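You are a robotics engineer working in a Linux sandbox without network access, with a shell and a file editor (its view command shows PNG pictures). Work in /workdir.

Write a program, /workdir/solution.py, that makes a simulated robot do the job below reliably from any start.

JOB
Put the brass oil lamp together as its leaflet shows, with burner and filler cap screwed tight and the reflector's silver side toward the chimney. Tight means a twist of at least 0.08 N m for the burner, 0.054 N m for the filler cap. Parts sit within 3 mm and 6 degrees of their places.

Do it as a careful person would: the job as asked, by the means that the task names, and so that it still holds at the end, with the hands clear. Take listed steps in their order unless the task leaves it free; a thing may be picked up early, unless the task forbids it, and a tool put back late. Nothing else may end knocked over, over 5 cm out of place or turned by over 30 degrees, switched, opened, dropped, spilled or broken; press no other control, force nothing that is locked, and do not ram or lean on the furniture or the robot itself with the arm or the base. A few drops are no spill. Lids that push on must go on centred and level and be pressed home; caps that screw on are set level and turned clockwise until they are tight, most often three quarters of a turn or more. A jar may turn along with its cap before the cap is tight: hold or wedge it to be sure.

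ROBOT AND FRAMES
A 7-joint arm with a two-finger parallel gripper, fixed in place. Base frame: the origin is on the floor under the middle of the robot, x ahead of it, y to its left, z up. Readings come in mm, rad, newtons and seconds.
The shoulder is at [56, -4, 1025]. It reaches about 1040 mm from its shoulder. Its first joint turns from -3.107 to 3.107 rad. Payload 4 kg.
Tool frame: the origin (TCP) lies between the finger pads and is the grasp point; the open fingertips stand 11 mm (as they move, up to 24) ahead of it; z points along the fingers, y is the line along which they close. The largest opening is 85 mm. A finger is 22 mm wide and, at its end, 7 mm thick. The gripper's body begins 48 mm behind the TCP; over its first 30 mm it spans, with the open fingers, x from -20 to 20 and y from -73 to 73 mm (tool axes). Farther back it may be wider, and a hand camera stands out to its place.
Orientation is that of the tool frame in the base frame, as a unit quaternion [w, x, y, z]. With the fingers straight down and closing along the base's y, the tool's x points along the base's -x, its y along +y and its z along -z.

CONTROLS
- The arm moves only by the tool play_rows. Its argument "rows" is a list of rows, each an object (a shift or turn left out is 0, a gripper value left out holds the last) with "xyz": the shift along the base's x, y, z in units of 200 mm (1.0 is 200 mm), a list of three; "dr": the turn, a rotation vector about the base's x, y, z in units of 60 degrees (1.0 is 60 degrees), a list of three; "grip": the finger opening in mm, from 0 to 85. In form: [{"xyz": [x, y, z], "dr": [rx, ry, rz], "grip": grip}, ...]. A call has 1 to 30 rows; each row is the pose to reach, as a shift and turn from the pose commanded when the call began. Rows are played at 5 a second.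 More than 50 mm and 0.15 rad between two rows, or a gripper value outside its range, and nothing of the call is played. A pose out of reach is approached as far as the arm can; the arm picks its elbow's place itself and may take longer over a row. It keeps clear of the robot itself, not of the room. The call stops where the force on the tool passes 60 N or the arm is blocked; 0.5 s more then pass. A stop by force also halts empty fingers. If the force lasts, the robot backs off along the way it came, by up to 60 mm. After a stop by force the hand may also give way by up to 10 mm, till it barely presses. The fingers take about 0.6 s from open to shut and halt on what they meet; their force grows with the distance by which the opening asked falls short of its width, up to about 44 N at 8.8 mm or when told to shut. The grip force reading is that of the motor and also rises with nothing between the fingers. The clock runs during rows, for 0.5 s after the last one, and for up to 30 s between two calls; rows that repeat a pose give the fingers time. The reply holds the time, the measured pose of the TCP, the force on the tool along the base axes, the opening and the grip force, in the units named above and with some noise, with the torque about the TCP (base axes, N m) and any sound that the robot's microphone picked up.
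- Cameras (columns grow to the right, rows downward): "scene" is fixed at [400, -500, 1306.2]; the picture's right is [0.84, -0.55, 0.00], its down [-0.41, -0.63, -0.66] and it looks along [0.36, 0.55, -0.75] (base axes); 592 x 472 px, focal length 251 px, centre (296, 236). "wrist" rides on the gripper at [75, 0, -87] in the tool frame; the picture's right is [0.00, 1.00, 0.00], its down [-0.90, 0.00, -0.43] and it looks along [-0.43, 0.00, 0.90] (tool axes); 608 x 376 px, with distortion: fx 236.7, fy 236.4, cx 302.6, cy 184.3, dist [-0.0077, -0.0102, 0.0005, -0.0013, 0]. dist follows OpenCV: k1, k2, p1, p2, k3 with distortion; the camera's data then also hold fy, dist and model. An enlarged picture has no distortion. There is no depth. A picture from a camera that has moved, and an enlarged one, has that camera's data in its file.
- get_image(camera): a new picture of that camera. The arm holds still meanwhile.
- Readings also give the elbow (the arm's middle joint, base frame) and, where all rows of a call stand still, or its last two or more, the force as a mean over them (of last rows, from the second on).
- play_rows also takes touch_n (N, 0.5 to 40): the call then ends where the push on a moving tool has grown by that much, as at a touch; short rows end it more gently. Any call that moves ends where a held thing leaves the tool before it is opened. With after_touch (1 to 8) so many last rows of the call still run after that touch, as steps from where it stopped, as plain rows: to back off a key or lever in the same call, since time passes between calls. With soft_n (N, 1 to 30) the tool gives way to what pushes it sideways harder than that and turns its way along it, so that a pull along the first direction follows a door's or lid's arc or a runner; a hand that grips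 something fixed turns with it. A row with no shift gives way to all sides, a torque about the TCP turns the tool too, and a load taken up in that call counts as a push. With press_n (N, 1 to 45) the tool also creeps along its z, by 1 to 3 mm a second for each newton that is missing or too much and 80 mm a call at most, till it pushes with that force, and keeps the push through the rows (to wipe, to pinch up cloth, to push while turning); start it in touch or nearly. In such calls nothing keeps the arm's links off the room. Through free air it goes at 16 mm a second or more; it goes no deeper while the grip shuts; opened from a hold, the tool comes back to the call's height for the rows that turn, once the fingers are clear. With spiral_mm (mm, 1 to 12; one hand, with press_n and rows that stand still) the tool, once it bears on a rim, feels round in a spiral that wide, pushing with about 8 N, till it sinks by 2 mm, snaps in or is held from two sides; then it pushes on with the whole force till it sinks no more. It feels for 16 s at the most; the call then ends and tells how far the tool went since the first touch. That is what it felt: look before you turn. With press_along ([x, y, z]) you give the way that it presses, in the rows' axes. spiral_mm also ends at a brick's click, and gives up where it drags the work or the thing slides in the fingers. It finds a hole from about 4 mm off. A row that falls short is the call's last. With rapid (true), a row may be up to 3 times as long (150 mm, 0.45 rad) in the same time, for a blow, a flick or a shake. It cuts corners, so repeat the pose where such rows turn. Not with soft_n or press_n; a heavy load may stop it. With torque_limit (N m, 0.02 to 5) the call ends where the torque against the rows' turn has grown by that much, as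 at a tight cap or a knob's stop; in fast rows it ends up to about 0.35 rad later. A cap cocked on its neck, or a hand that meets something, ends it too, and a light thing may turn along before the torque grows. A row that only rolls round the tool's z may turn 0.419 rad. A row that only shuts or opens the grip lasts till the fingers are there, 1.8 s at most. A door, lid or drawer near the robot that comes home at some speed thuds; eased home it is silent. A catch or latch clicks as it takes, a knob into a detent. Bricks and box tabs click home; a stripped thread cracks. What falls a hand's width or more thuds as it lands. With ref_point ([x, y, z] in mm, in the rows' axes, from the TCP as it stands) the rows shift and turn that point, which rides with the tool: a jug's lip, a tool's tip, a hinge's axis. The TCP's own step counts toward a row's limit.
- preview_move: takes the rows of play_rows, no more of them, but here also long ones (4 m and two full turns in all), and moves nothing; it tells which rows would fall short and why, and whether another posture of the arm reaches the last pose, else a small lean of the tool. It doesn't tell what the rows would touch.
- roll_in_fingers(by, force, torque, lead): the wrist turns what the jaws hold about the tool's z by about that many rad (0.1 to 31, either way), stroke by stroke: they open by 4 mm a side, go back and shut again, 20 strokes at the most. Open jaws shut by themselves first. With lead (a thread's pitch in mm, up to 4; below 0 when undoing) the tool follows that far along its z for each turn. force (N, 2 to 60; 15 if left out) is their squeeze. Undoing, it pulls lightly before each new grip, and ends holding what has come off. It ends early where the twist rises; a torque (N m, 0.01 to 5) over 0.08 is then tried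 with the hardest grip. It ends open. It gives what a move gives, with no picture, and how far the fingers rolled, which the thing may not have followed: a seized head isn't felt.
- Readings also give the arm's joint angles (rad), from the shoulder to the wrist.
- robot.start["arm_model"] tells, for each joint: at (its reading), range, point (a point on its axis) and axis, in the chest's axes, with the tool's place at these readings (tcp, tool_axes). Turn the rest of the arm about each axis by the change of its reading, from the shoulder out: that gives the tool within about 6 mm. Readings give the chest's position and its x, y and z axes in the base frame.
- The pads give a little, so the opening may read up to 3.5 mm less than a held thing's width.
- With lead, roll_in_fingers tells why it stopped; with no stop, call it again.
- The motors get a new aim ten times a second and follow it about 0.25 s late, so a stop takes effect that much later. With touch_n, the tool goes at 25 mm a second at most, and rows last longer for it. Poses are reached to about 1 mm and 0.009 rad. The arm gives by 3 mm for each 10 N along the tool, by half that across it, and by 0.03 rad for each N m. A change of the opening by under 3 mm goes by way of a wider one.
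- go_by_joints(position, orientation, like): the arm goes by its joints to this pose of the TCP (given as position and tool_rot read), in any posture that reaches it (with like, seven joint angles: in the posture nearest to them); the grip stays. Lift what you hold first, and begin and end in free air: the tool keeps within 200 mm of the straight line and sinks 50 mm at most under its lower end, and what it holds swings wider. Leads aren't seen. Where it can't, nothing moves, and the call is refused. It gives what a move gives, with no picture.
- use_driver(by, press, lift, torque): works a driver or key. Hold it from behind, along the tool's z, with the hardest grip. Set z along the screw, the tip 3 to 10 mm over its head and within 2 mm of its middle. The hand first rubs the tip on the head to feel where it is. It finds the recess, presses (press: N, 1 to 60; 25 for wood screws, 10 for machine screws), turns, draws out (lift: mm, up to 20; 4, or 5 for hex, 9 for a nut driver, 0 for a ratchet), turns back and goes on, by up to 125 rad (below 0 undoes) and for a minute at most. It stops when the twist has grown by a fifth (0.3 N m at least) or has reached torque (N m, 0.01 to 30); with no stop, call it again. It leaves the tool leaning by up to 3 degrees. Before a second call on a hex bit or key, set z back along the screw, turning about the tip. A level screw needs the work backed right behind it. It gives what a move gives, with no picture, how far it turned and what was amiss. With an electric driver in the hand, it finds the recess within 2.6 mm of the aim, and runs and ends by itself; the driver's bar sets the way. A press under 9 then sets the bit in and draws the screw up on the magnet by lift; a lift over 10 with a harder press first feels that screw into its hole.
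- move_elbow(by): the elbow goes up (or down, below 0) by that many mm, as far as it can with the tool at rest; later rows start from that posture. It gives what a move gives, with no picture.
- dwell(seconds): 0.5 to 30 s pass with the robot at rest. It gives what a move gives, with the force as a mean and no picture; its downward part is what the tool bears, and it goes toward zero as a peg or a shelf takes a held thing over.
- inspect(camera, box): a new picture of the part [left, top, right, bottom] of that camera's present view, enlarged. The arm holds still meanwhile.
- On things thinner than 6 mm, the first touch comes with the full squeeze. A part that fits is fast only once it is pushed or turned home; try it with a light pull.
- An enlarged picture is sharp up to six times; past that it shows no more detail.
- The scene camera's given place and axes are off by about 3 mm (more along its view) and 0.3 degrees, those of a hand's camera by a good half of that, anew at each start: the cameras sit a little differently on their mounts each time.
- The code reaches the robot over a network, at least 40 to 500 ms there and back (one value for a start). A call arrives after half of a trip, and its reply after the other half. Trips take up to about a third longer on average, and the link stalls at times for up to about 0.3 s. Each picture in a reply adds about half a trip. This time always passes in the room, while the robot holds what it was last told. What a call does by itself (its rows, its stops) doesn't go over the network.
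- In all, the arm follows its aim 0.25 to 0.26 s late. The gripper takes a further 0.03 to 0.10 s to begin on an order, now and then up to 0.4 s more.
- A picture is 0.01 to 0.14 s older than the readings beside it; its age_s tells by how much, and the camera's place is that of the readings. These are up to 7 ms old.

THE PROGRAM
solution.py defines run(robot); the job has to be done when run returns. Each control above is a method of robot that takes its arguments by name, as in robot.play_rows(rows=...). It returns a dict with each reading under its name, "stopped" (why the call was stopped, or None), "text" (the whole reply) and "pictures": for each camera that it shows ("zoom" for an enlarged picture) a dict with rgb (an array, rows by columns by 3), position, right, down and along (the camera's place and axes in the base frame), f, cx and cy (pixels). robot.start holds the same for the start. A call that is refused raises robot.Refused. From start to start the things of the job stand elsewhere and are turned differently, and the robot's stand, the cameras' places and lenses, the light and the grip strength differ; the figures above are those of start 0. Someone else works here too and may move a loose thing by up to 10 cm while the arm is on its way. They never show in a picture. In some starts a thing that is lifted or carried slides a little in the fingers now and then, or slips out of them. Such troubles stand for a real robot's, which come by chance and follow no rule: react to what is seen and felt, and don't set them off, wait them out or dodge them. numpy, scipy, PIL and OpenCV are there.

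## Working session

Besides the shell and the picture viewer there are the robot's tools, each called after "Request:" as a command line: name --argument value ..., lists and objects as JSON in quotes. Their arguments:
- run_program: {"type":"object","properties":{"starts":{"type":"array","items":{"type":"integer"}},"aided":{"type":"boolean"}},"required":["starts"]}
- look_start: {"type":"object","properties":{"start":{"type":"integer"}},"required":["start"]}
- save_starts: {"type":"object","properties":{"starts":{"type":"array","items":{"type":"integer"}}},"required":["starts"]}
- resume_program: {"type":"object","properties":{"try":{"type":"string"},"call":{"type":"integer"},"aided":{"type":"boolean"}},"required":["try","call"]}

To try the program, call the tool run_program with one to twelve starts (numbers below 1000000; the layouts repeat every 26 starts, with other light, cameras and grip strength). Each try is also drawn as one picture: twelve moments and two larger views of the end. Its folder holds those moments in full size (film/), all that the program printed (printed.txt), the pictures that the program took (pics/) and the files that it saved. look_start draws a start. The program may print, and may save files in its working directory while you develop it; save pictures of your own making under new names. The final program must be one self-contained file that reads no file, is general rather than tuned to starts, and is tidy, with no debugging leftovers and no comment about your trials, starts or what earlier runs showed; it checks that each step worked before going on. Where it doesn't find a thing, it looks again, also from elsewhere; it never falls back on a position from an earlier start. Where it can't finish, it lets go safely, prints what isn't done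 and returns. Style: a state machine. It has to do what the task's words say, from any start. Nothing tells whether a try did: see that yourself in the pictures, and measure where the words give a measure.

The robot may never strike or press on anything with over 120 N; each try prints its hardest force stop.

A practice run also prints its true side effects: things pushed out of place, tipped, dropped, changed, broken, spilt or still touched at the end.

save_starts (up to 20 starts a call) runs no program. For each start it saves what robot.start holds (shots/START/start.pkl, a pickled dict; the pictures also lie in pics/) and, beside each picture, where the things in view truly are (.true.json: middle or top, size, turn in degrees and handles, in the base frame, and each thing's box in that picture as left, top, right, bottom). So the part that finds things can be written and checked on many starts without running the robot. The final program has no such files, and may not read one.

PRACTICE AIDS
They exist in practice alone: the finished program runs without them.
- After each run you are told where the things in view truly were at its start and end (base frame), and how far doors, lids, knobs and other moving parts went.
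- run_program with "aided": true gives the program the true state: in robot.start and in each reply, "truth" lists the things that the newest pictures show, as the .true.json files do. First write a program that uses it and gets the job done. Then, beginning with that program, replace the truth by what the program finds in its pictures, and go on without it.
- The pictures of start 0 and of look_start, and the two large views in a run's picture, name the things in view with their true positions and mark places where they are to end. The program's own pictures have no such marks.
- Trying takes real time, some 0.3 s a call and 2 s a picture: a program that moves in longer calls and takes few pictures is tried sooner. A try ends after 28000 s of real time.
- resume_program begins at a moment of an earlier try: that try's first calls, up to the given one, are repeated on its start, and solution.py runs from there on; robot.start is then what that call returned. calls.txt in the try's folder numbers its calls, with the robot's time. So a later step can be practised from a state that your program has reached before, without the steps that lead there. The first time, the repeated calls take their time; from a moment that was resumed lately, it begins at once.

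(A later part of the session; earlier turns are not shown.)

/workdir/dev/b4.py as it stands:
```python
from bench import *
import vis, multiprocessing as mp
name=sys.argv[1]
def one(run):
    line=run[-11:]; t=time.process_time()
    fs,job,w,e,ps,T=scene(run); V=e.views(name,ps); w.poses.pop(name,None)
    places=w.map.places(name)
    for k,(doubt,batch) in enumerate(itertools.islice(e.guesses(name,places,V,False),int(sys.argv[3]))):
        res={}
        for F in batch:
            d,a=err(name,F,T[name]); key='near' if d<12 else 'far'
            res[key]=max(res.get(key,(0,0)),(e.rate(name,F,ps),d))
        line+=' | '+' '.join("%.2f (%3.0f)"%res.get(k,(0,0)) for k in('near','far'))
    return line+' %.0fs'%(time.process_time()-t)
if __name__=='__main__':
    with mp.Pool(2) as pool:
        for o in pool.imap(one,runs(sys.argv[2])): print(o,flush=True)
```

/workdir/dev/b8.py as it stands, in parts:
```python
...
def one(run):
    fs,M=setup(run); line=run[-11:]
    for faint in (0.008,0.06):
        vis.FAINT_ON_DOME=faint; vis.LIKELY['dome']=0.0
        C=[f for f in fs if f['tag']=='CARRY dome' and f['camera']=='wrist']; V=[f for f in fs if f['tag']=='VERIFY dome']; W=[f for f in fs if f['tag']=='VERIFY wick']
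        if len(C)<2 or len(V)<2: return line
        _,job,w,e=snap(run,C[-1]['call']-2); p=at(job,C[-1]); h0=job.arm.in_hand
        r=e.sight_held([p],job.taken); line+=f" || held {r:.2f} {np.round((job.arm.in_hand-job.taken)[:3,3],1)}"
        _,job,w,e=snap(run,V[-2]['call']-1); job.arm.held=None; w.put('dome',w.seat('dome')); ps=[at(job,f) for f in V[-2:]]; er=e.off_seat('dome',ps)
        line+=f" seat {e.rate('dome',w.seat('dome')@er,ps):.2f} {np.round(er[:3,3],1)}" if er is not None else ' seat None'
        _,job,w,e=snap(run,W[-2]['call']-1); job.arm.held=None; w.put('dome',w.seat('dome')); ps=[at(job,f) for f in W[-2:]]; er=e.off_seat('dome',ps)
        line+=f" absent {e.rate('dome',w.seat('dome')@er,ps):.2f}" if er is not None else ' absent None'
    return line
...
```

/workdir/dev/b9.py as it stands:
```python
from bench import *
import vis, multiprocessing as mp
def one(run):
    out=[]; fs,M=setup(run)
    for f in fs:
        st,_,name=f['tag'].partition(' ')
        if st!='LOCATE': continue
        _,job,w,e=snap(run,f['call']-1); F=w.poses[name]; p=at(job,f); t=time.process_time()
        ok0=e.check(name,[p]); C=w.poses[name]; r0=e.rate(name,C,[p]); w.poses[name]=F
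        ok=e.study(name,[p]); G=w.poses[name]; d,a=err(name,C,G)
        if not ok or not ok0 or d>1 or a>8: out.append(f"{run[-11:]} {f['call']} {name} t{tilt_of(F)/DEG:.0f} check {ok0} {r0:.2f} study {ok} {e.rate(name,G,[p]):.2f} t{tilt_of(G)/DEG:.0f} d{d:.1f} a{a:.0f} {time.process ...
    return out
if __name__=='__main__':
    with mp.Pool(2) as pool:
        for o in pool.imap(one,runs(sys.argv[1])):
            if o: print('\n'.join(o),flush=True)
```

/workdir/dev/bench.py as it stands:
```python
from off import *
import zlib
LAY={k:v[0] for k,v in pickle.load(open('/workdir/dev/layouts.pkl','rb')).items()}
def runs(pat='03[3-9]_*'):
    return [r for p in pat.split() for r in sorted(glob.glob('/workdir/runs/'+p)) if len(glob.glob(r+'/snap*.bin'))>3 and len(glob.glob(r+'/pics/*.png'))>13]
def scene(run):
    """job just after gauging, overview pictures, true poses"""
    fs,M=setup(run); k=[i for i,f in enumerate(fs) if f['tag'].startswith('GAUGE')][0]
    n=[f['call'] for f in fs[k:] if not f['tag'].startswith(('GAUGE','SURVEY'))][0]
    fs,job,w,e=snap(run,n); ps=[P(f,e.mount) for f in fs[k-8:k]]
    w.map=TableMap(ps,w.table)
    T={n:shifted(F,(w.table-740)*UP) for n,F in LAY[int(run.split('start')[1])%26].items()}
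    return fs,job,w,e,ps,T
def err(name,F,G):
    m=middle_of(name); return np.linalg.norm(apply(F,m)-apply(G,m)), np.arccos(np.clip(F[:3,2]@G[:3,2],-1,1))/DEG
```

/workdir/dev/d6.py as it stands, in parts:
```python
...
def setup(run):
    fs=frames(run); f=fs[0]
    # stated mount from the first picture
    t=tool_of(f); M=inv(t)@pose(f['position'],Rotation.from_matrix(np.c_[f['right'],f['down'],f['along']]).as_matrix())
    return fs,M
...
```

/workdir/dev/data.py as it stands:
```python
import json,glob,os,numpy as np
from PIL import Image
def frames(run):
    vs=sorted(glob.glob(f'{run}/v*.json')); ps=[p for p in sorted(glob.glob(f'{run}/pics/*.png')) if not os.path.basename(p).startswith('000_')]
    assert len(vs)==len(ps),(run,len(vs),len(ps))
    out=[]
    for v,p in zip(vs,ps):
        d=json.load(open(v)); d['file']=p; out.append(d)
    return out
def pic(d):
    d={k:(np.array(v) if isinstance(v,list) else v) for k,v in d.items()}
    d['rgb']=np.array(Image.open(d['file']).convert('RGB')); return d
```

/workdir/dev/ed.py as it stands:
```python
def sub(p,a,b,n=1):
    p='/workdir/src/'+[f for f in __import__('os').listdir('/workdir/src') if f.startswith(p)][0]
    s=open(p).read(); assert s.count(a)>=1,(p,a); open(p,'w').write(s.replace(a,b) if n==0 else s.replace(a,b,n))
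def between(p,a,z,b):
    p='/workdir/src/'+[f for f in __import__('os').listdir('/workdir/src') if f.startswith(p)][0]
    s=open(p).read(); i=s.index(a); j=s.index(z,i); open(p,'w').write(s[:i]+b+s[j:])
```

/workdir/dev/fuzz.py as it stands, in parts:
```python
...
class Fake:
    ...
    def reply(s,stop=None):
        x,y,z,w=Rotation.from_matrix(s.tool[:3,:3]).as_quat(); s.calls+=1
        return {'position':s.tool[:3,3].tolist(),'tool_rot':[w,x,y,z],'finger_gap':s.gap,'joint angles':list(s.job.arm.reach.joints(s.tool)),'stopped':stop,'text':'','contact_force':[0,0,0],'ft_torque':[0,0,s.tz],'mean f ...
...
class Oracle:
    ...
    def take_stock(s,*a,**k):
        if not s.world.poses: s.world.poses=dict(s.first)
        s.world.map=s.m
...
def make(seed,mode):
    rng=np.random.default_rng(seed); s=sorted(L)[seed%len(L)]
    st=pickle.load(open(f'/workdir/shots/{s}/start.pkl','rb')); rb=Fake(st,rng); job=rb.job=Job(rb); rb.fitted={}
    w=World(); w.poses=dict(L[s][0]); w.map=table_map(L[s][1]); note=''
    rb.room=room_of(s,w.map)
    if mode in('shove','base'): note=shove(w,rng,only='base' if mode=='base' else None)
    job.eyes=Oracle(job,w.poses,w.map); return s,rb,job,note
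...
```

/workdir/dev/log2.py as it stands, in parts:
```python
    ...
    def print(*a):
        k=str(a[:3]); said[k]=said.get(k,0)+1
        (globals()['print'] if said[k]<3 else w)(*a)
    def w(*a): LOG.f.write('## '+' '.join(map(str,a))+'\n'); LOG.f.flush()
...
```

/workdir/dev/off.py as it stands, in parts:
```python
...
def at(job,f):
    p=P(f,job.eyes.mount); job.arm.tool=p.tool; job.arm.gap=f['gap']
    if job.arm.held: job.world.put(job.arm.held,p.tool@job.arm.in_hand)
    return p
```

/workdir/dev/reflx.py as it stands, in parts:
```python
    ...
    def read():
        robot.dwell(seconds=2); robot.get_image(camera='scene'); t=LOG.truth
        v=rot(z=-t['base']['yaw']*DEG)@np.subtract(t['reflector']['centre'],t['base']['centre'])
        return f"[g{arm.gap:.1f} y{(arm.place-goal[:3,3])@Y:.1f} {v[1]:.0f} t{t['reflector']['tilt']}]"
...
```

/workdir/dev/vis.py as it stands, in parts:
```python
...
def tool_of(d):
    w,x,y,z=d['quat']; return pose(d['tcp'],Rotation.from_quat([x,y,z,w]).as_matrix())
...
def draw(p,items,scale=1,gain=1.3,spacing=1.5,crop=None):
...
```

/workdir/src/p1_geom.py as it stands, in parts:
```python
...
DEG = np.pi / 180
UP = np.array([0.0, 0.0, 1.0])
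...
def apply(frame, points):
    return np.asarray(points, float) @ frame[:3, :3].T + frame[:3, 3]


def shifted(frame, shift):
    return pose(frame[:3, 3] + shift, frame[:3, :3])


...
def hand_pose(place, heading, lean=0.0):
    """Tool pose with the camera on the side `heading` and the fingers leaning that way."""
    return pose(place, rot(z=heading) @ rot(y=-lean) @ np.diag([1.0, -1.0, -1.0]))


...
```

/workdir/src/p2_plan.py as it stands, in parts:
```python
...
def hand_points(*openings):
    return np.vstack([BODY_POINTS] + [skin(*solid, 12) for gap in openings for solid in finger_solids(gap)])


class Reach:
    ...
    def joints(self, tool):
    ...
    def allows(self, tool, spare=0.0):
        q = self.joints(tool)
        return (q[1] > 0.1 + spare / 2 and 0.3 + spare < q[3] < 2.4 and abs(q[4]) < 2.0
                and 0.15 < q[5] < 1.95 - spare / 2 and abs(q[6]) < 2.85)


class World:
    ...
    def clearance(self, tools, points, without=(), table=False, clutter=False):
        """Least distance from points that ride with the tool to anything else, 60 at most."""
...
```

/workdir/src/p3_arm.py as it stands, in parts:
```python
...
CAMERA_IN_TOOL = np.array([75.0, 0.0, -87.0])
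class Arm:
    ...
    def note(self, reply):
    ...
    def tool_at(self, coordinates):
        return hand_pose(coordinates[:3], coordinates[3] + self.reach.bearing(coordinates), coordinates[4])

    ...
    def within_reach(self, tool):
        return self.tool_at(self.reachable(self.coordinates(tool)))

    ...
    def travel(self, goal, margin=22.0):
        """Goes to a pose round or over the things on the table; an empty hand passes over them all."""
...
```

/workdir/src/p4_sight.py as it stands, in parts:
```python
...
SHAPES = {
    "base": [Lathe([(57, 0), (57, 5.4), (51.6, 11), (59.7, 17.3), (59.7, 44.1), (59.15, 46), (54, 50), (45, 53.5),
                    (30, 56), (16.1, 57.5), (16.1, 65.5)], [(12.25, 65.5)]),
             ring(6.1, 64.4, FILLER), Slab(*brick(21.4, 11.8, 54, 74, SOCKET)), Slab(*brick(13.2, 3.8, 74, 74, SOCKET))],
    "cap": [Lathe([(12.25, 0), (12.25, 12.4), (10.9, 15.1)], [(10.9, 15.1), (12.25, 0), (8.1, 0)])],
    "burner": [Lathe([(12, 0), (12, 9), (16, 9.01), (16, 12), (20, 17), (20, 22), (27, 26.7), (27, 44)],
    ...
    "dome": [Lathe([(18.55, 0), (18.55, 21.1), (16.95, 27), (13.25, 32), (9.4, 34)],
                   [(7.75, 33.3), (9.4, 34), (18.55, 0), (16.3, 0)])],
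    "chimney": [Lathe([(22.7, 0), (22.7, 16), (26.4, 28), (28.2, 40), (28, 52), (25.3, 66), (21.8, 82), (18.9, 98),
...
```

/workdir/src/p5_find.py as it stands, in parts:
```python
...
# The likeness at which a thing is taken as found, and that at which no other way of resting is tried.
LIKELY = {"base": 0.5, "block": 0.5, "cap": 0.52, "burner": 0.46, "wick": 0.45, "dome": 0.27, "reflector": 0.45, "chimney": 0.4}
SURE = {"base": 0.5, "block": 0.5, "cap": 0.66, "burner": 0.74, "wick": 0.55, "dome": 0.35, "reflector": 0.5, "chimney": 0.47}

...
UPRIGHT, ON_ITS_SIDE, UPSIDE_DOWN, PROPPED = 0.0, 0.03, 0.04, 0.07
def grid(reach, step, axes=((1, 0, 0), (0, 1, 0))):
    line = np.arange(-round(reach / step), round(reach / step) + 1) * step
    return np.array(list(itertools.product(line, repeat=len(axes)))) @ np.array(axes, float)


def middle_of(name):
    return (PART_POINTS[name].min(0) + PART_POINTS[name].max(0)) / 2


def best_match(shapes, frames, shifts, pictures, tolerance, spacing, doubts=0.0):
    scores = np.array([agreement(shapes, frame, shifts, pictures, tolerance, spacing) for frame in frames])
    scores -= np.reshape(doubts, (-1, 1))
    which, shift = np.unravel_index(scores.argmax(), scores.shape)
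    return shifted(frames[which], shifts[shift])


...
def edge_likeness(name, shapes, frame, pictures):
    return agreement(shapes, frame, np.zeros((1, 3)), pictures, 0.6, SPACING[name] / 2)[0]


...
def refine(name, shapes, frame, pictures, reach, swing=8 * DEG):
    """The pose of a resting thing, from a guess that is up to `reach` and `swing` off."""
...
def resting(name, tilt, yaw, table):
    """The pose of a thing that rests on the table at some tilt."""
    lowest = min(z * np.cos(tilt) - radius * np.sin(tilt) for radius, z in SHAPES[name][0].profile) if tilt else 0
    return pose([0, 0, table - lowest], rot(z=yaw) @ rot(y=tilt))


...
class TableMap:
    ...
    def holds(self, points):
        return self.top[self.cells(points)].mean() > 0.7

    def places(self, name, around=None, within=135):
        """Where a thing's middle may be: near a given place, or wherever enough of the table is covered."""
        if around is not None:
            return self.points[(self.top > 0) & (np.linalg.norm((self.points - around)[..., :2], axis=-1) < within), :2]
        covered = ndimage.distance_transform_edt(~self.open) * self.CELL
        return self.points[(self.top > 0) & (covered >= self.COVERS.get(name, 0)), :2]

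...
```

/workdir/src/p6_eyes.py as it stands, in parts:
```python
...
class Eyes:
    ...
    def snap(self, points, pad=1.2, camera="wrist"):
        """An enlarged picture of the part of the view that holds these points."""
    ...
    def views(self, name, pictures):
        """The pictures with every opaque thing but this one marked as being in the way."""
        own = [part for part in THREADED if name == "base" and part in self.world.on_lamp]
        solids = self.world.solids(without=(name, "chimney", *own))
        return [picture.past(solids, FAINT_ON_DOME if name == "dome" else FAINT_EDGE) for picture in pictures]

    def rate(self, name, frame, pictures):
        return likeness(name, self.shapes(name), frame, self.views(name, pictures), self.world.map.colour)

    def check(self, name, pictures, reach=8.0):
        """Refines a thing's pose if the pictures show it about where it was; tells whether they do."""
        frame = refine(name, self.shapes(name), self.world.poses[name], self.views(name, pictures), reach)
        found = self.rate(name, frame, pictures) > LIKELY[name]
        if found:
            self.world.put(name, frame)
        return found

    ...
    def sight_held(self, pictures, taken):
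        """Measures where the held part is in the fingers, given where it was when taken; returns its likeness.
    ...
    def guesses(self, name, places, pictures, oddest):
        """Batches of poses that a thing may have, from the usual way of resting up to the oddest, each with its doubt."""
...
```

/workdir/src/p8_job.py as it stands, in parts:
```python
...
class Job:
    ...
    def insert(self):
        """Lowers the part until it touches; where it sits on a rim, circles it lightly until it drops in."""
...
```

```bash
cd /workdir/dev; cat > /tmp/w.py <<'E'
import sys; sys.path.insert(0,'/workdir/dev')
from bench import *
for run,call in (('039_start56',247),('033_start12',155),('033_start12',209),('033_start15',226)):
    run='/workdir/runs/'+run; fs,job,w,e=snap(run,call-1); f=[f for f in fs if f['call']==call][0]; name=f['tag'].split()[1]; p=at(job,f)
    print(run,call,f['truth'].get(name)); e.check(name,[p]); F=w.poses[name]; print(' cur',F[:3,3],F[:3,2],e.rate(name,F,[p]))
    for d,b in e.guesses(name,w.map.places(name,apply(F,middle_of(name)),14),e.views(name,[p]),UPSIDE_DOWN):
        for G in b: print('   ',d,G[:3,3],G[:3,2],'%.2f'%e.rate(name,G,[p]))
E
python /tmp/w.py; grep -A12 "STATE LOCATE cap @22" ../runs/033_start15/log.txt | cut -c1-140 | head -5;  grep "^##" ../runs/033_start15/log.txt | sed -n '/LOCATE cap @22/,$p' | head -30 | cut -c1-140
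```

```text
/workdir/runs/039_start56 247 None
 cur [558.31 -17.31 774.  ] [ 0.  0. -1.] 0.4737999101507714
    0.0 [562.46 -22.97 740.  ] [0. 0. 1.] 0.46
    0.0 [558.53 -20.79 740.  ] [0. 0. 1.] 0.23
    0.03 [563.42  -7.26 758.55] [-0.28 -0.96  0.  ] 0.39
    0.03 [571.57 -30.86 758.56] [-0.6  0.8  0. ] 0.31
    0.03 [554.05 -10.31 758.55] [ 0.68 -0.73 -0.  ] 0.37
    0.03 [564.46 -32.52 758.55] [-0.68  0.73 -0.  ] 0.20
    0.03 [575.01  -6.99 758.55] [-1.   -0.04 -0.  ] 0.11
    0.04 [558.4  -17.46 774.  ] [ 0.  0. -1.] 0.47
    0.04 [560.56 -17.21 774.  ] [ 0.  0. -1.] 0.38
    0.04 [566.63 -23.17 774.  ] [ 0.  0. -1.] 0.21
    0.04 [556.7  -16.99 774.  ] [ 0.  0. -1.] 0.38
/workdir/runs/033_start12 155 {'name': 'filler cap', 'centre': [666.0, -196.0, 747.0], 'size': [25.0, 24.0, 15.0], 'yaw': 178.0, 'tilt': 180, 'foot_top_z': [740.0, 755.0]}
 cur [ 665.73 -194.28  740.  ] [0. 0. 1.] 0.6055745355701696
    0.0 [ 665.34 -195.26  740.  ] [0. 0. 1.] 0.49
    0.0 [ 664.1  -204.04  740.  ] [0. 0. 1.] 0.18
    0.03 [ 668.38 -207.01  752.18] [-0.67  0.74  0.02] 0.53
    0.03 [ 670.6  -179.88  752.33] [-0.29 -0.96  0.  ] 0.23
    0.03 [ 653.95 -196.67  752.41] [0.94 0.34 0.02] 0.18
    0.04 [ 665.42 -195.9   755.1 ] [ 0.  0. -1.] 0.74
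    0.04 [ 663.72 -200.51  755.1 ] [ 0.  0. -1.] 0.41
/workdir/runs/033_start12 209 {'name': 'filler cap', 'centre': [654.0, -203.0, 747.0], 'size': [25.0, 24.0, 15.0], 'yaw': 112.0, 'tilt': 180, 'foot_top_z': [740.0, 755.0]}
 cur [ 655.23 -201.18  740.  ] [0. 0. 1.] 0.547518249265499
    0.0 [ 656.1  -200.75  740.  ] [0. 0. 1.] 0.57
    0.0 [ 658.08 -199.98  740.  ] [0. 0. 1.] 0.43
    0.0 [ 655.48 -206.84  740.  ] [0. 0. 1.] 0.46
    0.03 [ 653.59 -209.53  752.28] [ 0.05  1.   -0.  ] 0.70
    0.03 [ 655.17 -215.69  752.25] [0.09 1.   0.04] 0.52
    0.03 [ 645.04 -212.4   752.26] [ 0.54  0.84 -0.  ] 0.53
    0.03 [ 655.69 -191.29  752.24] [ 0.67 -0.74 -0.02] 0.30
    0.03 [ 657.96 -193.65  752.28] [-0.93 -0.37 -0.01] 0.28
    0.04 [ 654.16 -202.53  755.1 ] [ 0.  0. -1.] 0.78
    0.04 [ 656.49 -206.95  755.1 ] [ 0.  0. -1.] 0.49
/workdir/runs/033_start15 226 {'name': 'filler cap', 'centre': [441.0, 86.0, 752.0], 'size': [25.0, 24.0, 15.0], 'yaw': -163.0, 'tilt': 90, 'foot_top_z': [735.0, 769.0]}
 cur [442.78  78.31 752.26] [-0.31  0.95 -0.05] 0.7173155402524986
    0.0 [445.18  87.05 740.  ] [0. 0. 1.] 0.52
    0.0 [435.53  84.21 740.  ] [0. 0. 1.] 0.43
    0.03 [438.35  92.78 752.32] [ 0.3  -0.95  0.05] 0.78
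    0.03 [430.13  90.12 752.24] [ 0.29 -0.96  0.03] 0.46
    0.03 [439.43  82.59 752.26] [ 0.83  0.56 -0.02] 0.24
    0.03 [439.43  80.33 752.23] [-0.03  1.   -0.  ] 0.30
    0.04 [442.59  85.87 755.1 ] [ 0.  0. -1.] 0.53
    0.04 [433.89  83.07 755.1 ] [ 0.  0. -1.] 0.23
## STATE LOCATE cap @221
222 play_rows {'n': 2, 'g': 42.0, 'd': [0.0, 0.0, 0.0]} t614.3 p[528.8, 162.2, 1133.9] F[-0.2, 0.3, -0.2] Tz0.0 gap41.9 gf0.0 q[0.3, 0.5, -0
223 play_rows {'n': 8, 'g': 42.0, 'd': [0.0, 0.0, -133.9]} t616.7 p[530.5, 161.5, 1000.3] F[-0.7, -0.2, 0.2] Tz-0.01 gap41.9 gf0.1 q[0.3, 0.
224 play_rows {'n': 20, 'g': 42.0, 'd': [-101.9, -42.1, -0.3]} t621.5 p[427.4, 119.0, 999.9] F[0.4, 0.8, 0.2] Tz0.01 gap41.9 gf0.2 q[0.9, 0.
225 play_rows {'n': 9, 'g': 42.0, 'd': [1.2, 0.4, -165.0]} t624.0 p[427.1, 119.3, 835.3] F[0.4, 1.3, 0.5] Tz0.01 gap41.9 gf0.1 q[0.9, 0.6, 0
## STATE LOCATE cap @221
## check cap True 0.72 [442.8  78.3 752.3] d [ 0.5 -1.3  0. ] yaw 107.8 tilt 92.9 vs truth [-0.5 -0.6 -0.1]
## grasp [180.  32.]
## STATE PICK cap @226
## check cap True 0.75 [443.   78.5 752. ] d [ 0.2  0.2 -0.3] yaw 107.5 tilt 90.5 vs truth [-0.3 -0.3 -0.1]
## load None 0.13
## STATE CARRY cap @235
## TROUBLE CARRY the seat of the cap can't be reached -> PUT_BACK
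## STATE PUT_BACK cap @235
## STATE SURVEY cap @245
## GAVE UP cap the seat of the cap can't be reached
## STATE NEXT cap @245
## STATE LOCATE burner @245
## check burner True 0.84 [654.  151.7 740. ] d [ 0.2 -0.7  0. ] yaw -0.0 tilt 0.0 vs truth [-0.  -0.3  0.5]
## grasp [15.  0.]
## STATE PICK burner @251
## check burner True 0.78 [654.1 151.6 740. ] d [ 0.2 -0.1  0. ] yaw -0.0 tilt 0.0 vs truth [ 0.1 -0.4  0.5]
## load None 0.02
## load burner 0.88
## STATE CARRY burner @260
## DROP burner from [655. 152. 828.] now ([664.0, 123.0, 761.0], 60)
## RECOVER burner the burner slipped out of the fingers
## STATE RECOVER burner @265
## STATE SURVEY burner @267
## find base True 0.81 [540.8 -17.  740. ] yaw -82 tilt 0 vs truth [-0.2  0.   0. ]
## find block True 0.82 [496.  168.3 740. ] yaw 89 tilt 0 vs truth [-1.   0.3  0. ]
## find reflector True 0.78 [555.1 166.9 745. ] yaw -91 tilt 0 vs truth [-0.3 -0.   0.5]
## find burner True 0.78 [658.5 141.7 750.4] yaw -73 tilt 61 vs truth [ 0.3 -0.   0.4]
## find cap True 0.91 [ 507.9 -193.6  740. ] yaw -0 tilt 0 vs truth [-1.1 -0.6  0.5]
## find wick True 0.65 [500.9 168.2 744. ] yaw -91 tilt 0 vs truth [-1.1  0.2  0.5]
```

```bash
cd /workdir/dev; grep "truth cap" ../runs/033_start15/log.txt | tail -5; cat > /tmp/w.py <<'E'
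import sys; sys.path.insert(0,'/workdir/dev')
from bench import *
ims=[]
for run,call in (('039_start56',247),('039_start56',447),('033_start15',226)):
    run='/workdir/runs/'+run; fs,job,w,e=snap(run,call-1); f=[f for f in fs if f['call']==call][0]; name=f['tag'].split()[1]; p=at(job,f)
    e.check(name,[p]); F=w.poses[name]; V=e.views(name,[p])
    B=[b for d,b in e.guesses(name,w.map.places(name,apply(F,middle_of(name)),14),V,UPSIDE_DOWN)]
    G=B[name=='cap'][0]; H=refine(name,SHAPES[name],G,V,10); print(G[:3,3],H[:3,3],e.rate(name,G,[p]),e.rate(name,H,[p]))
    ims+=[draw(p,[(name,X)],1,crop=40) for X in (F,G,H)]
ims=[cv2.resize(i,(330,330)) for i in ims]
cv2.imwrite('/workdir/m.png',np.vstack([np.hstack(ims[k:k+3]) for k in (0,3,6)])[...,::-1])
E
python /tmp/w.py
```

```text
      truth cap [510.0, -191.0, 813.0] y124.0 t157
      truth cap [510.0, -189.0, 777.0] y124.0 t157
      truth cap [510.0, -191.0, 778.0] y124.0 t157
      truth cap [510.0, -191.0, 752.0] y124.0 t157
      truth cap [509.0, -193.0, 747.0] y122.0 t180
[562.46 -22.97 740.  ] [562.33 -23.03 740.  ] 0.46095927242233814 0.4658849060299839
[ 569.99 -121.73  740.  ] [ 570.02 -121.71  740.  ] 0.47787982157017733 0.4709593799246403
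[438.35  92.78 752.32] [438.33  92.82 752.45] 0.782056290885319 0.7796705895099325
```

View /workdir/m.png

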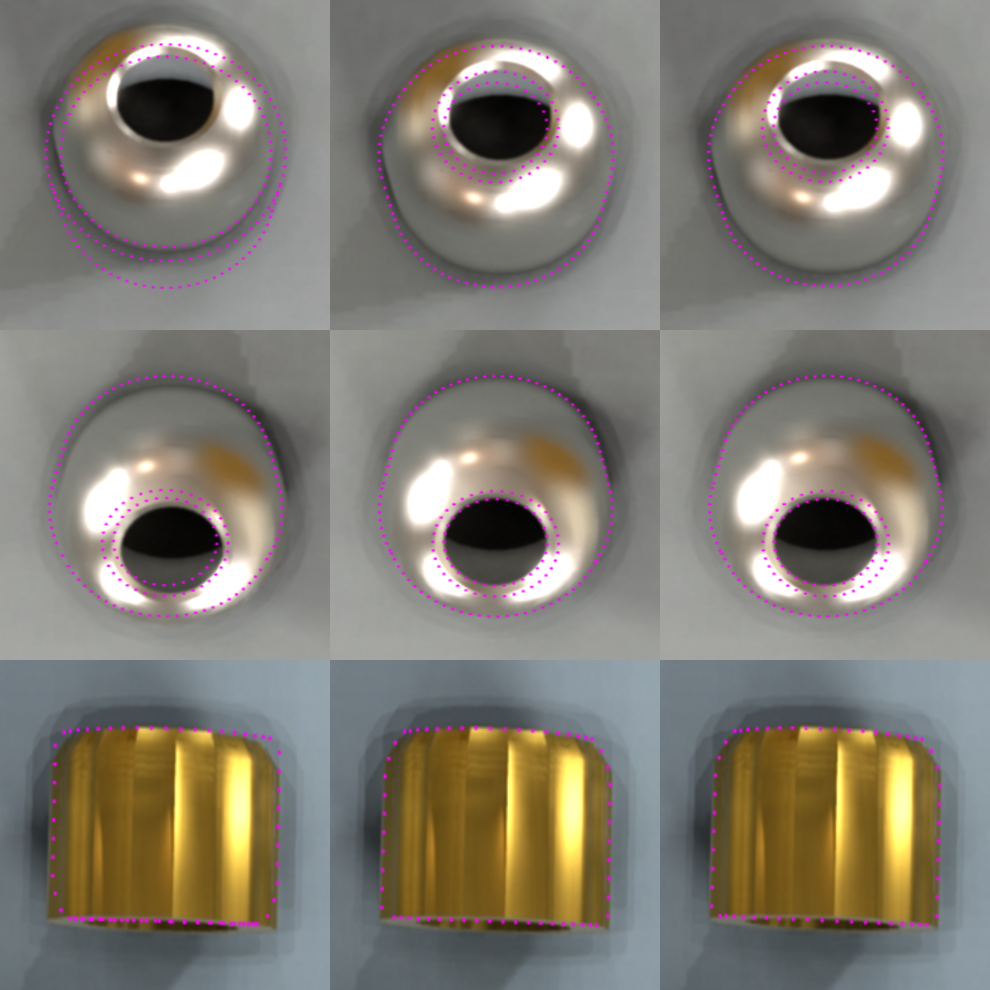

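```bash
cd /workdir/dev; cat > b10.py <<'E'
from bench import *
import vis, multiprocessing as mp
PROF=[(18.55, 0), (18.55, 21.1), (16.95, 27), (13.25, 32), (9.4, 34)]
FOOT=[(18.55, 0), (16.3, 0)]; H=(7.75,33.3)
VAR={'now':[H,(9.4,34)],'h1':[H],'h2':[H,H],'h3':[H,H,H],'h2r':[H,H,(9.4,34)],'h3r':[H,H,H,(9.4,34)]}
def one(run):
    fs,M=setup(run); out={}
    I=[int(p[-7:-4]) for p in sorted(glob.glob(run+'/snap*.bin'))]
    C=[f for f in fs if f['tag']=='CARRY dome' and f['camera']=='wrist']
    if len(C)<2: return None
    _,job,w,e=snap(run,C[-1]['call']-2); p=at(job,C[-1]); e.sight_held([p],job.taken); dx=(job.arm.in_hand-job.taken)[0,3]
    K=[f for f in fs if f['tag']=='PICK dome' and f['call']<C[-1]['call']][-1]; L=[f for f in fs if f['tag']=='LOCATE dome' and f['call']<K['call']][-1]
    X=tool_of(K)[:3,0]*[1,1,0]; T=shifted(job.origin,dx*X); Y=np.cross(UP,X)
    for v,rims in VAR.items():
      for faint in (0.06,0.12):
        vis.FAINT_ON_DOME=faint; SHAPES['dome'][0].rims=rims+FOOT; r=[]
        for f in (L,K):
            _,job,w,e=snap(run,f['call']-1); p=at(job,f); V=e.views('dome',[p])
            G=refine('dome',SHAPES['dome'],shifted(T,[2.3,-1.6,0]),V,8); d=(G-T)[:3,3]; s=edge_likeness('dome',SHAPES['dome'],G,V); o=0
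            if f is L:
                for tilt,yaws in ((np.pi/2,np.arange(0,360,12)*DEG),(np.pi,[0])):
                    rests=[resting('dome',tilt,y,w.table) for y in yaws]; rests=[shifted(q,(apply(T,middle_of('dome'))-apply(q,middle_of('dome')))*[1,1,0]) for q in rests]
                    g=refine('dome',SHAPES['dome'],best_match(SHAPES['dome'],rests,grid(12,1.5),V,1.0,1.8),V,2); o=max(o,edge_likeness('dome',SHAPES['dome'],g,V))
            r+=[d@X,d@Y,s,s-o]
        out[v,faint]=r
    return out
if __name__=='__main__':
    with mp.Pool(2) as pool: R=[o for o in pool.imap(one,runs(sys.argv[1])) if o]
    for k in R[0]:
        A=np.array([r[k] for r in R]); print(k,'LOC x %.1f+-%.1f max %.1f  y max %.1f score %.2f..%.2f margin %.2f min %.2f'%(A[:,0].mean(),A[:,0].std(),abs(A[:,0]).max(),abs(A[:,1]).max(),A[:,2].min(),A[:,2].max(),A[:,3].mean(),A[:,3].min()),'| PICK x %.1f+-%.1f max %.1f y max %.1f score %.2f..%.2f'%(A[:,4].mean(),A[:,4].std(),abs(A[:,4]).max(),abs(A[:,5]).max(),A[:,6].min(),A[:,6].max()))
E
time OMP_NUM_THREADS=1 timeout 570 python b10.py '039_* 035_*'
```

```text
('now', 0.06) LOC x 0.0+-0.5 max 2.2  y max 1.1 score 0.47..0.63 margin 0.12 min 0.03 | PICK x -0.4+-0.4 max 1.4 y max 0.7 score 0.39..0.62
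('now', 0.12) LOC x -0.0+-0.2 max 0.5  y max 0.6 score 0.37..0.52 margin 0.13 min 0.06 | PICK x -0.4+-0.5 max 1.7 y max 0.6 score 0.28..0.52
('h1', 0.06) LOC x 0.0+-0.2 max 0.4  y max 0.6 score 0.49..0.71 margin 0.17 min 0.10 | PICK x -0.1+-0.5 max 1.8 y max 0.6 score 0.43..0.67
('h1', 0.12) LOC x 0.0+-0.2 max 0.4  y max 0.6 score 0.37..0.60 margin 0.18 min 0.10 | PICK x 0.1+-0.9 max 2.5 y max 0.6 score 0.33..0.56
('h2', 0.06) LOC x 0.0+-0.2 max 0.4  y max 0.6 score 0.57..0.74 margin 0.22 min 0.16 | PICK x -0.1+-0.7 max 1.9 y max 0.9 score 0.35..0.67
('h2', 0.12) LOC x 0.0+-0.2 max 0.4  y max 0.6 score 0.47..0.65 margin 0.26 min 0.20 | PICK x -0.2+-0.8 max 2.2 y max 0.8 score 0.25..0.57
('h3', 0.06) LOC x 0.0+-0.2 max 0.4  y max 0.6 score 0.62..0.76 margin 0.26 min 0.19 | PICK x -0.2+-0.8 max 2.2 y max 1.7 score 0.35..0.67
('h3', 0.12) LOC x 0.0+-0.2 max 0.3  y max 0.6 score 0.54..0.68 margin 0.31 min 0.26 | PICK x -0.3+-0.9 max 2.3 y max 1.7 score 0.25..0.58
('h2r', 0.06) LOC x 0.0+-0.2 max 0.3  y max 0.6 score 0.53..0.67 margin 0.17 min 0.09 | PICK x -0.4+-0.6 max 1.8 y max 0.7 score 0.33..0.63
('h2r', 0.12) LOC x 0.0+-0.2 max 0.3  y max 0.6 score 0.45..0.58 margin 0.20 min 0.13 | PICK x -0.5+-0.6 max 1.9 y max 0.8 score 0.27..0.54
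('h3r', 0.06) LOC x 0.0+-0.2 max 0.3  y max 0.6 score 0.57..0.69 margin 0.20 min 0.13 | PICK x -0.3+-0.7 max 2.1 y max 1.4 score 0.33..0.63
('h3r', 0.12) LOC x 0.0+-0.2 max 0.4  y max 0.6 score 0.50..0.61 margin 0.25 min 0.19 | PICK x -0.4+-0.7 max 1.9 y max 0.9 score 0.24..0.55
real	1m14.131s
user	2m21.324s
sys	0m2.064s
```

```bash
cd /workdir; cat > /tmp/e.py <<'E'
import sys; sys.path.insert(0,'dev')
from ed import *
sub('p4','''                   [(7.75, 33.3), (9.4, 34), (18.55, 0), (16.3, 0)])],''','''                   [(7.75, 33.3)] * 2 + [(18.55, 0), (16.3, 0)])],  # its hole is its only bold edge, and counts twice''')
E
python /tmp/e.py; cd dev; sed -i 's/for faint in (0.008,0.06)/for faint in (0.06,)/' b8.py;  OMP_NUM_THREADS=1 python b8.py '039_* 035_*'; OMP_NUM_THREADS=1 python b4.py dome '039_* 035_* 034_*' 1; python b7.py
```

```text
039_start42 || held 0.68 [ 2.3 -0.1 -0. ] seat 0.91 [-0.1  0.6 -0.4] absent 0.05
039_start44 || held 0.72 [ 0.  -0.1 -0. ] seat 0.90 [-1.1 -0.  -0.2] absent 0.05
039_start46 || held 0.75 [ 0.6  0.3 -0. ] seat 0.91 [ 0.4 -0.1 -0. ] absent 0.05
039_start49 || held 0.73 [1.5 0.2 0. ] seat 0.90 [-0.5 -0.1 -0.2] absent 0.04
039_start50 || held 0.70 [0.  0.1 0. ] seat 0.90 [-0.2  0.1  0.2] absent 0.07
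039_start52
039_start55
039_start56 || held 0.73 [ 2.1 -0.1 -0. ] seat 0.89 [-1.1 -0.   0.1] absent 0.05
039_start60 || held 0.73 [0.5 0.3 0. ] seat 0.88 [-1.  -0.6 -0.1] absent 0.04
039_start61 || held 0.73 [1.5 0.  0. ] seat 0.89 [ 0.2 -0.   0.2] absent 0.06
039_start62 || held 0.67 [ 0.3 -0.2 -4.9] seat 0.90 [ 0.1 -0.9 -0.3] absent 0.04
039_start63 || held 0.73 [ 1.4  0.1 -0. ] seat 0.90 [-0.   0.   0.1] absent 0.05
035_start27 || held 0.71 [-0.2  0.   0. ] seat 0.90 [-0.2  0.4  0.8] absent 0.04
035_start28 || held 0.69 [ 1.9  0.  -0. ] seat 0.90 [0.2 0.3 0.2] absent 0.05
035_start32 || held 0.74 [ 0.4 -0.  -0. ] seat 0.89 [0.6 0.5 0.2] absent 0.05
035_start33 || held 0.71 [ 0.1 -0.1 -0. ] seat 0.89 [ 0.4 -0.7  0.5] absent 0.06
035_start43 || held 0.71 [ 0.3 -0.   0. ] seat 0.88 [-0.3 -0.2 -0.2] absent 0.04
035_start45 || held 0.74 [-0.2 -0.1  0. ] seat 0.88 [-0.2 -0.7  0.1] absent 0.05
035_start47 || held 0.61 [ 1.5 -0.1 -4.5] seat 0.89 [-0.3  0.3  0.2] absent 0.05
035_start48 || held 0.69 [0.3 0.2 0. ] seat 0.90 [-1.1 -0.   0.8] absent 0.05
035_start51 || held 0.72 [ 1.4 -0.1  0. ] seat 0.89 [ 0.5 -0.   0.1] absent 0.05
035_start57 || held 0.70 [ 1.3  0.  -0. ] seat 0.90 [0.3 0.2 0. ] absent 0.06
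035_start65 || held 0.74 [ 0.6  0.1 -0. ] seat 0.88 [-0.   0.5  0.3] absent 0.06
035_start67 || held 0.75 [ 1.7 -0.  -0. ] seat 0.91 [-0.1  0.2  0. ] absent 0.05
039_start42 | 0.63 (  1) 0.30 (432) 4s
039_start44 | 0.63 (  3) 0.23 (125) 4s
039_start46 | 0.69 (  2) 0.21 ( 96) 4s
039_start49 | 0.57 (  2) 0.22 (274) 4s
039_start50 | 0.64 (  2) 0.25 (262) 4s
039_start52 | 0.43 (  4) 0.21 (129) 3s
039_start55 | 0.61 (  2) 0.21 (330) 4s
039_start56 | 0.50 (  3) 0.26 (321) 4s
039_start60 | 0.64 (  4) 0.24 (291) 4s
039_start61 | 0.63 (  2) 0.27 (407) 4s
039_start62 | 0.69 (  3) 0.20 ( 93) 3s
039_start63 | 0.62 (  1) 0.25 (197) 4s
035_start27 | 0.56 (  3) 0.25 (114) 4s
035_start28 | 0.68 (  2) 0.20 (141) 4s
035_start32 | 0.64 (  2) 0.25 (297) 3s
035_start33 | 0.66 (  1) 0.21 ( 89) 4s
035_start43 | 0.57 (  2) 0.25 (129) 3s
035_start45 | 0.61 (  5) 0.32 (359) 4s
035_start47 | 0.47 (  4) 0.15 (402) 4s
035_start48 | 0.61 (  2) 0.34 (209) 3s
035_start51 | 0.67 (  4) 0.19 ( 82) 4s
035_start57 | 0.62 (  1) 0.23 (131) 4s
035_start65 | 0.68 (  3) 0.24 (166) 4s
035_start67 | 0.65 (  3) 0.21 ( 84) 4s
/034_start0 | 0.58 (  3) 0.21 (129) 4s
034_start13 | 0.68 (  3) 0.25 (165) 4s
034_start16 | 0.65 (  1) 0.26 (430) 5s
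034_start19 | 0.58 (  4) 0.32 (359) 4s
034_start21 | 0.49 (  4) 0.20 (402) 4s
034_start24 | 0.67 (  1) 0.23 (262) 4s
/034_start5 | 0.63 (  1) 0.21 (116) 4s
/034_start9 | 0.68 (  1) 0.25 (408) 3s
/033_start1 wick 90 [-1.  0. -1.] 0.76 [0.71, 0.69, 0.66]
039_start52 dome 180 0.45 [0.94, 0.85, 0.7]
039_start56 dome 90 0.34 [0.53, 0.37, 0.28]
```

```bash
cd /workdir; cat > /tmp/e.py <<'E'
import sys; sys.path.insert(0,'dev')
from ed import *
sub('p5','"dome": 0.27, "reflector": 0.45','"dome": 0.3, "reflector": 0.45')
sub('p5','"dome": 0.35, "reflector": 0.5','"dome": 0.38, "reflector": 0.5')
E
python /tmp/e.py; cat dev/fuzz.py dev/fz.sh; cd dev; OMP_NUM_THREADS=1 python b9.py '039_start5[26]' | cut -c1-100 | tail -22
```

```text
"""Kinematic fuzz of the planner: real state machine, perfect eyes, ideal arm.  fuzz.py first last [mode]"""
import sys,os,glob,pickle,zlib,types,time,builtins
os.environ['OMP_NUM_THREADS']=os.environ['OPENBLAS_NUM_THREADS']='1'
SRC=os.environ.get('SRC','/workdir/src')
for _f in sorted(glob.glob(SRC+'/p[1-9]*.py')): exec(compile(open(_f).read(),_f,'exec'))
np.set_printoptions(precision=2,suppress=True,linewidth=200)
def layouts():
    try: return pickle.load(open('/workdir/dev/layouts.pkl','rb'))
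    except OSError: pass
    out={}
    for r in sorted(glob.glob('/workdir/runs/0[234]*_start*'))[::-1]:
        s=int(r.split('start')[1])%26; sn=sorted(glob.glob(r+'/snap*.bin'))
        if s in out or not sn: continue
        d=pickle.loads(zlib.decompress(open(sn[0],'rb').read()))
        if len(d['world']['poses'])==8 and not d['world']['on_lamp']: out[s]=(d['world']['poses'],d['map'])
    pickle.dump(out,open('/workdir/dev/layouts.pkl','wb')); return out
L=layouts()
LEAF={0:(939,-235,-93),1:(943,14,-98),2:(903,-63,-81),3:(925,-47,-84),4:(894,-114,-82),5:(845,-11,-101),6:(962,-117,-100),7:(900,-31,-92),8:(950,-146,-86),9:(968,-9,-97),10:(971,-28,-93),11:(942,-91,-80),12:(919,-205,-104),13:(945,-33,-91),14:(982,55,-99),15:(906,-13,-93),16:(889,22,-91),17:(894,-55,-96),18:(935,-168,-83),19:(895,-98,-88),20:(921,-143,-88),21:(888,-185,-77),22:(928,-148,-82),23:(891,-75,-89),24:(892,-106,-87),25:(961,-192,-75)}
def room_of(s,m):
    P=m.points[m.top>0]; x=round((P[:,0].min()-30)/50)*50+30; y=round((P[:,1].max()-10)/50)*50+10 if s!=17 else 210; lx,ly,yaw=LEAF[s]
    foot=pose([lx,ly,740],rot(z=(yaw+90)*DEG))@pose([-96,0,0],rot(y=27*DEG))
    return {'board':span_box(x+255,x+290,y+43,1500,0,1029),'counter':span_box(x+254,1500,y+43,1500,0,863),'leaflet':(foot@pose([2,0,148]),np.array([2,210,148.]))}
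class Refused(Exception): pass
class Fake:
    Refused=Refused
    def __init__(s,start,rng):
        s.start=start; w,x,y,z=start['tool_rot']; s.tool=pose(start['position'],Rotation.from_quat([x,y,z,w]).as_matrix()); s.gap=85.; s.rng=rng
        s.left={n:rng.uniform(4.5,9) for n in THREADED}; s.tz=0; s.calls=0; s.worst=(999,''); s.bad=[]
    def reply(s,stop=None):
        x,y,z,w=Rotation.from_matrix(s.tool[:3,:3]).as_quat(); s.calls+=1
        return {'position':s.tool[:3,3].tolist(),'tool_rot':[w,x,y,z],'finger_gap':s.gap,'joint angles':list(s.job.arm.reach.joints(s.tool)),'stopped':stop,'text':'','contact_force':[0,0,0],'ft_torque':[0,0,s.tz],'mean force':[0,0,0]}
    def dwell(s,seconds): return s.reply()
    def go_by_joints(s,position,orientation,like):
        w,x,y,z=orientation; s.tool=pose(position,Rotation.from_quat([x,y,z,w]).as_matrix()); return s.reply()
    def play_rows(s,rows,**o):
        j=s.job; a=j.arm; t0=s.tool.copy(); stop=None; prev=(np.zeros(3),np.zeros(3)); cloud=a.points()
        for r in rows:
            d,t=np.array(r['xyz'])*200,np.array(r['dr'])*60*DEG
            if np.linalg.norm(d-prev[0])>50 or np.linalg.norm(turn_of(rot(*t)@rot(*prev[1]).T))>0.15: raise Refused('row too long')
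            prev=d,t
        for k,r in enumerate(rows):
            d,t=np.array(r['xyz'])*200,np.array(r['dr'])*60*DEG
            T=pose(t0[:3,3]+d,rot(*t)@t0[:3,:3])
            if 'torque_limit' in o:
                s.left[j.part]-=np.linalg.norm(turn_of(T[:3,:3]@s.tool[:3,:3].T))
                if s.left[j.part]<0: s.tz=.3; stop='torque'; s.tool=T; break
            if a.held and 'touch_n' in o and d[2]<0:
                F=T@a.in_hand; low=apply(F,PART_POINTS[a.held])[:,2].min(); seat=j.world.seat(a.held)
                floor=seat[2,3]+(4 if a.held in THREADED else 0) if np.hypot(*(F-seat)[:2,3])<8 else j.world.table
                if low<floor: s.tool=shifted(T,(floor-low)*UP); stop='touch'; break
            s.tool=T
            q=a.reach.joints(T); C=apply(T,cloud)
            for n,(F,h) in s.room.items():
                s.worst=min(s.worst,(round(float(distance_to(F,h,C).min())),n,s.state,j.part))
            if s.calls>3 and (q[3]<0.12 or q[5]>2.05 or q[1]<-.0 or q[3]>2.5 or abs(q[6])>3.05): s.bad.append((s.state,j.part,q.round(2).tolist()))
        g=rows[-1]['grip']
        if g==0 and s.gap>0 and not getattr(s,'shut',0):
            name=j.part if s.state!='DRAW_IN' else 'burner' if 'burner' in j.world.on_lamp else 'base'; s.gap=GRIP[name].width; s.shut=1
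        elif g: s.gap=g; s.shut=0; s.tz=0
        return s.reply(stop)
class Oracle:
    def __init__(s,job,poses,m): s.job,s.world,s.first,s.m=job,job.world,poses,m
    def snap(s,*a,**k): return None
    snap_at=snap_held=snap_around=snap
    def check(s,*a,**k): return True
    find=check
    def rate(s,*a): return 1.
    def calibrate(s,p): return s.world.poses['base']
    def sight_held(s,p,t): return 1.
    def off_seat(s,name,p): return np.eye(4) if s.job.arm.robot.fitted.get(name) else None
    def take_stock(s,*a,**k):
        if not s.world.poses: s.world.poses=dict(s.first)
        s.world.map=s.m
def table_map(d):
    m=TableMap.__new__(TableMap); vars(m).update(d); m.room=m.room.astype(float)
    m.points=np.stack(np.meshgrid(*[np.arange(a,b,m.CELL) for a,b in zip(m.LOW,m.HIGH)],[740.],indexing='ij'),-1)[:,:,0]
    if hasattr(m,'mark_borders'): m.mark_borders()
    return m
def riders(w,name):
    if name=='base': return list(w.lamp())
    if name=='block': return ['block']+[n for n in IN_BLOCK if n in w.poses and n not in w.on_lamp and np.linalg.norm(w.poses[n][:2,3]-w.poses['block'][:2,3])<70 and w.poses[n][2,3]>w.table+2]
    return [name]
def shove(w,rng,held=None,only=None):
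    for _ in range(200):
        name=only or rng.choice(['base','base','base','block','cap','burner','dome','chimney'])
        if name in w.on_lamp or name==held or (name=='burner' and w.poses[name][2,3]>w.table+2): continue
        d=rng.uniform(40,100)*toward(rng.uniform(0,7)); F=shifted(w.poses[name],d); group=riders(w,name)
        if w.map.top[w.map.cells(apply(F,PART_POINTS[name]))].mean()==1 and all(w.clearance([shifted(w.poses[n],d)],PART_POINTS[n],group,clutter=True)>8 for n in group):
            for n in group: w.poses[n]=shifted(w.poses[n],d)
            return f'{name}->{np.round(F[:2,3])}'
def make(seed,mode):
    rng=np.random.default_rng(seed); s=sorted(L)[seed%len(L)]
    st=pickle.load(open(f'/workdir/shots/{s}/start.pkl','rb')); rb=Fake(st,rng); job=rb.job=Job(rb); rb.fitted={}
    w=World(); w.poses=dict(L[s][0]); w.map=table_map(L[s][1]); note=''
    rb.room=room_of(s,w.map)
    if mode in('shove','base'): note=shove(w,rng,only='base' if mode=='base' else None)
    job.eyes=Oracle(job,w.poses,w.map); return s,rb,job,note
def one(seed,mode,verbose=False):
    s,rb,job,note=make(seed,mode); log=[]; said=[]; globals()['print']=said.append; t=time.time(); rng=rb.rng
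    when=rng.integers(1,6) if mode=='late' else -1; notes=[note]; base0=job.eyes.first['base'][:2,3].copy(); drawn=0; shoved=set()
    state=State.SURVEY
    while state is not State.DONE:
        job.steps+=1
        if job.steps>STEPS_PER_PART or len(log)>6: state=State.FINISH
        rb.state=state.name
        if state is State.NEXT and len(job.world.on_lamp)==when: notes.append(shove(job.world,rng)); when=-1
        if state is State.LOCATE and mode=='target' and job.part not in shoved: shoved.add(job.part); notes.append(shove(job.world,rng,only=job.part) if job.part not in('wick','reflector') else '')
        if state is State.INSERT: rb.fitted[job.part]=True
        b=job.world.poses.get('base')
        try: new=getattr(job,state.name.lower())()
        except (Setback,Refused) as e:
            job.trouble=str(e); log.append(f'{state.name} {job.part}: {e}'); new=State.RECOVER
            if verbose: import traceback; traceback.print_exc()
        if state is State.DRAW_IN: drawn+=np.linalg.norm((job.world.poses['base']-b)[:3,3])
        if new is State.PUT_BACK: log.append(f'PUT_BACK {job.part}: {job.trouble}')
        if verbose: builtins.print(state.name,job.part,job.arm.coordinates(job.arm.tool))
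        state=new
    ok=len(job.world.on_lamp)==6
    builtins.print('NEAR' if rb.worst[0]<8 else 'OK  ' if ok and not log and len(said)==1 else 'WARN' if ok else 'FAIL',seed,'L%d'%s,notes,'base',np.round(base0),'drawn %.0f'%drawn,'calls',rb.calls,'%.0fs'%(time.time()-t),sorted(set(log)),said[:-1],rb.bad[:1],rb.worst,flush=True)
    return job
if __name__=='__main__':
    a,b=int(sys.argv[1]),int(sys.argv[2]); mode=sys.argv[3] if len(sys.argv)>3 else 'plain'
    for seed in range(a,b): one(seed,mode,b-a==1)
#!/bin/bash
# fz.sh first last mode : two halves in parallel
cd /workdir; m=$(( ($1+$2)/2 ))
timeout 560 python dev/fuzz.py $1 $m $3 > /tmp/f1.txt 2>&1 &
timeout 560 python dev/fuzz.py $m $2 $3 > /tmp/f2.txt 2>&1; wait
cat /tmp/f1.txt /tmp/f2.txt > /tmp/f.txt; cut -c1-4 /tmp/f.txt | sort | uniq -c | tr '\n' ' '; echo
039_start52 221 dome t91 check True 0.45 study True 0.52 t0 d7.5 a91 1s
039_start52 224 dome t90 check True 0.43 study True 0.52 t0 d7.5 a90 1s
039_start52 233 dome t90 check True 0.44 study True 0.53 t0 d7.6 a90 1s
039_start52 243 dome t89 check True 0.45 study True 0.52 t0 d7.9 a89 1s
039_start52 253 dome t87 check True 0.44 study True 0.55 t0 d8.5 a86 1s
039_start52 262 dome t85 check True 0.44 study True 0.54 t0 d9.0 a85 1s
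039_start52 270 dome t83 check True 0.45 study True 0.56 t0 d9.5 a83 1s
039_start52 278 dome t85 check True 0.45 study True 0.56 t0 d9.0 a85 1s
039_start52 288 dome t86 check True 0.44 study True 0.55 t0 d8.5 a86 1s
039_start52 296 dome t88 check True 0.43 study True 0.54 t0 d8.2 a87 1s
039_start52 307 dome t88 check True 0.46 study True 0.55 t0 d8.0 a88 1s
039_start52 317 dome t87 check True 0.42 study True 0.54 t0 d8.6 a87 1s
039_start56 236 dome t180 check True 0.45 study True 0.60 t0 d6.1 a180 1s
039_start56 239 dome t180 check True 0.45 study True 0.60 t0 d9.6 a180 1s
039_start56 247 dome t180 check True 0.47 study True 0.57 t0 d9.7 a180 1s
039_start56 281 dome t180 check True 0.46 study True 0.63 t0 d7.8 a180 1s
039_start56 366 dome t180 check True 0.48 study True 0.64 t0 d9.8 a180 1s
039_start56 402 dome t180 check True 0.45 study True 0.66 t0 d6.4 a180 1s
```

```bash
cd /workdir; sed -i 's/    find=check/    find=study=check/' dev/fuzz.py; cat > dev/esc.py <<'E'
import sys; sys.path.insert(0,'/workdir/dev'); sys.argv=sys.argv[:1]+sys.argv[1:]
exec(open('/workdir/dev/fuzz.py').read().split("if __name__")[0])
bad=0; n=0; t=time.time()
for seed in range(int(sys.argv[1]),int(sys.argv[2])):
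    s,rb,job,_=make(seed,'plain'); rb.state='x'; job.eyes.take_stock(); w,arm,rng=job.world,job.arm,rb.rng
    while True:
        c=np.array([rng.uniform(380,820),rng.uniform(-500,220),rng.uniform(770,850),rng.uniform(-2.5,2.5),rng.choice([-35,-24,32,45,45,55])*DEG]); T=arm.tool_at(c)
        if arm.reach.allows(T) and w.map.holds(T[:3,3][None]) and w.clearance([T],hand_points(85),table=True,clutter=True)>3: break
    rb.tool=T; arm.note(rb.reply()); rb.calls=9
    y=-350 if c[1]<-95 else 160; tool=hand_pose((0,0,0),0.0,15*DEG); goal=arm.within_reach(shifted(tool,np.array([650,y,1220])-apply(tool,CAMERA_IN_TOOL)))
    for what,G in (('out',goal),('in',T)):
        n+=1
        try: arm.travel(G)
        except Setback as e: bad+=1; print(what,seed,np.r_[c[:3].round(),c[3].round(2),c[4]/DEG],arm.reach.joints(T),flush=True); rb.tool=G; arm.note(rb.reply())
    if rb.bad: print('BADQ',seed,rb.bad[0])
print(bad,'of',n,round(time.time()-t),'s')
E
(timeout 500 python dev/esc.py 0 100 > /tmp/e1.txt & timeout 500 python dev/esc.py 100 200 > /tmp/e2.txt; wait); cat /tmp/e1.txt /tmp/e2.txt | head -70
```

```text
BADQ 2 ('x', 'cap', [-0.28, 0.88, 0.0, 0.0, -0.16, 2.1, -2.5])
0 of 200 28 s
out 171 [ 730.   -109.    795.     -1.48  -35.  ] [-0.41  1.35  0.    0.44 -0.57  1.58 -1.17]
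BADQ 197 ('x', 'cap', [0.42, 0.66, 0.0, 0.0, 0.63, 2.21, 2.31])
1 of 200 27 s
```

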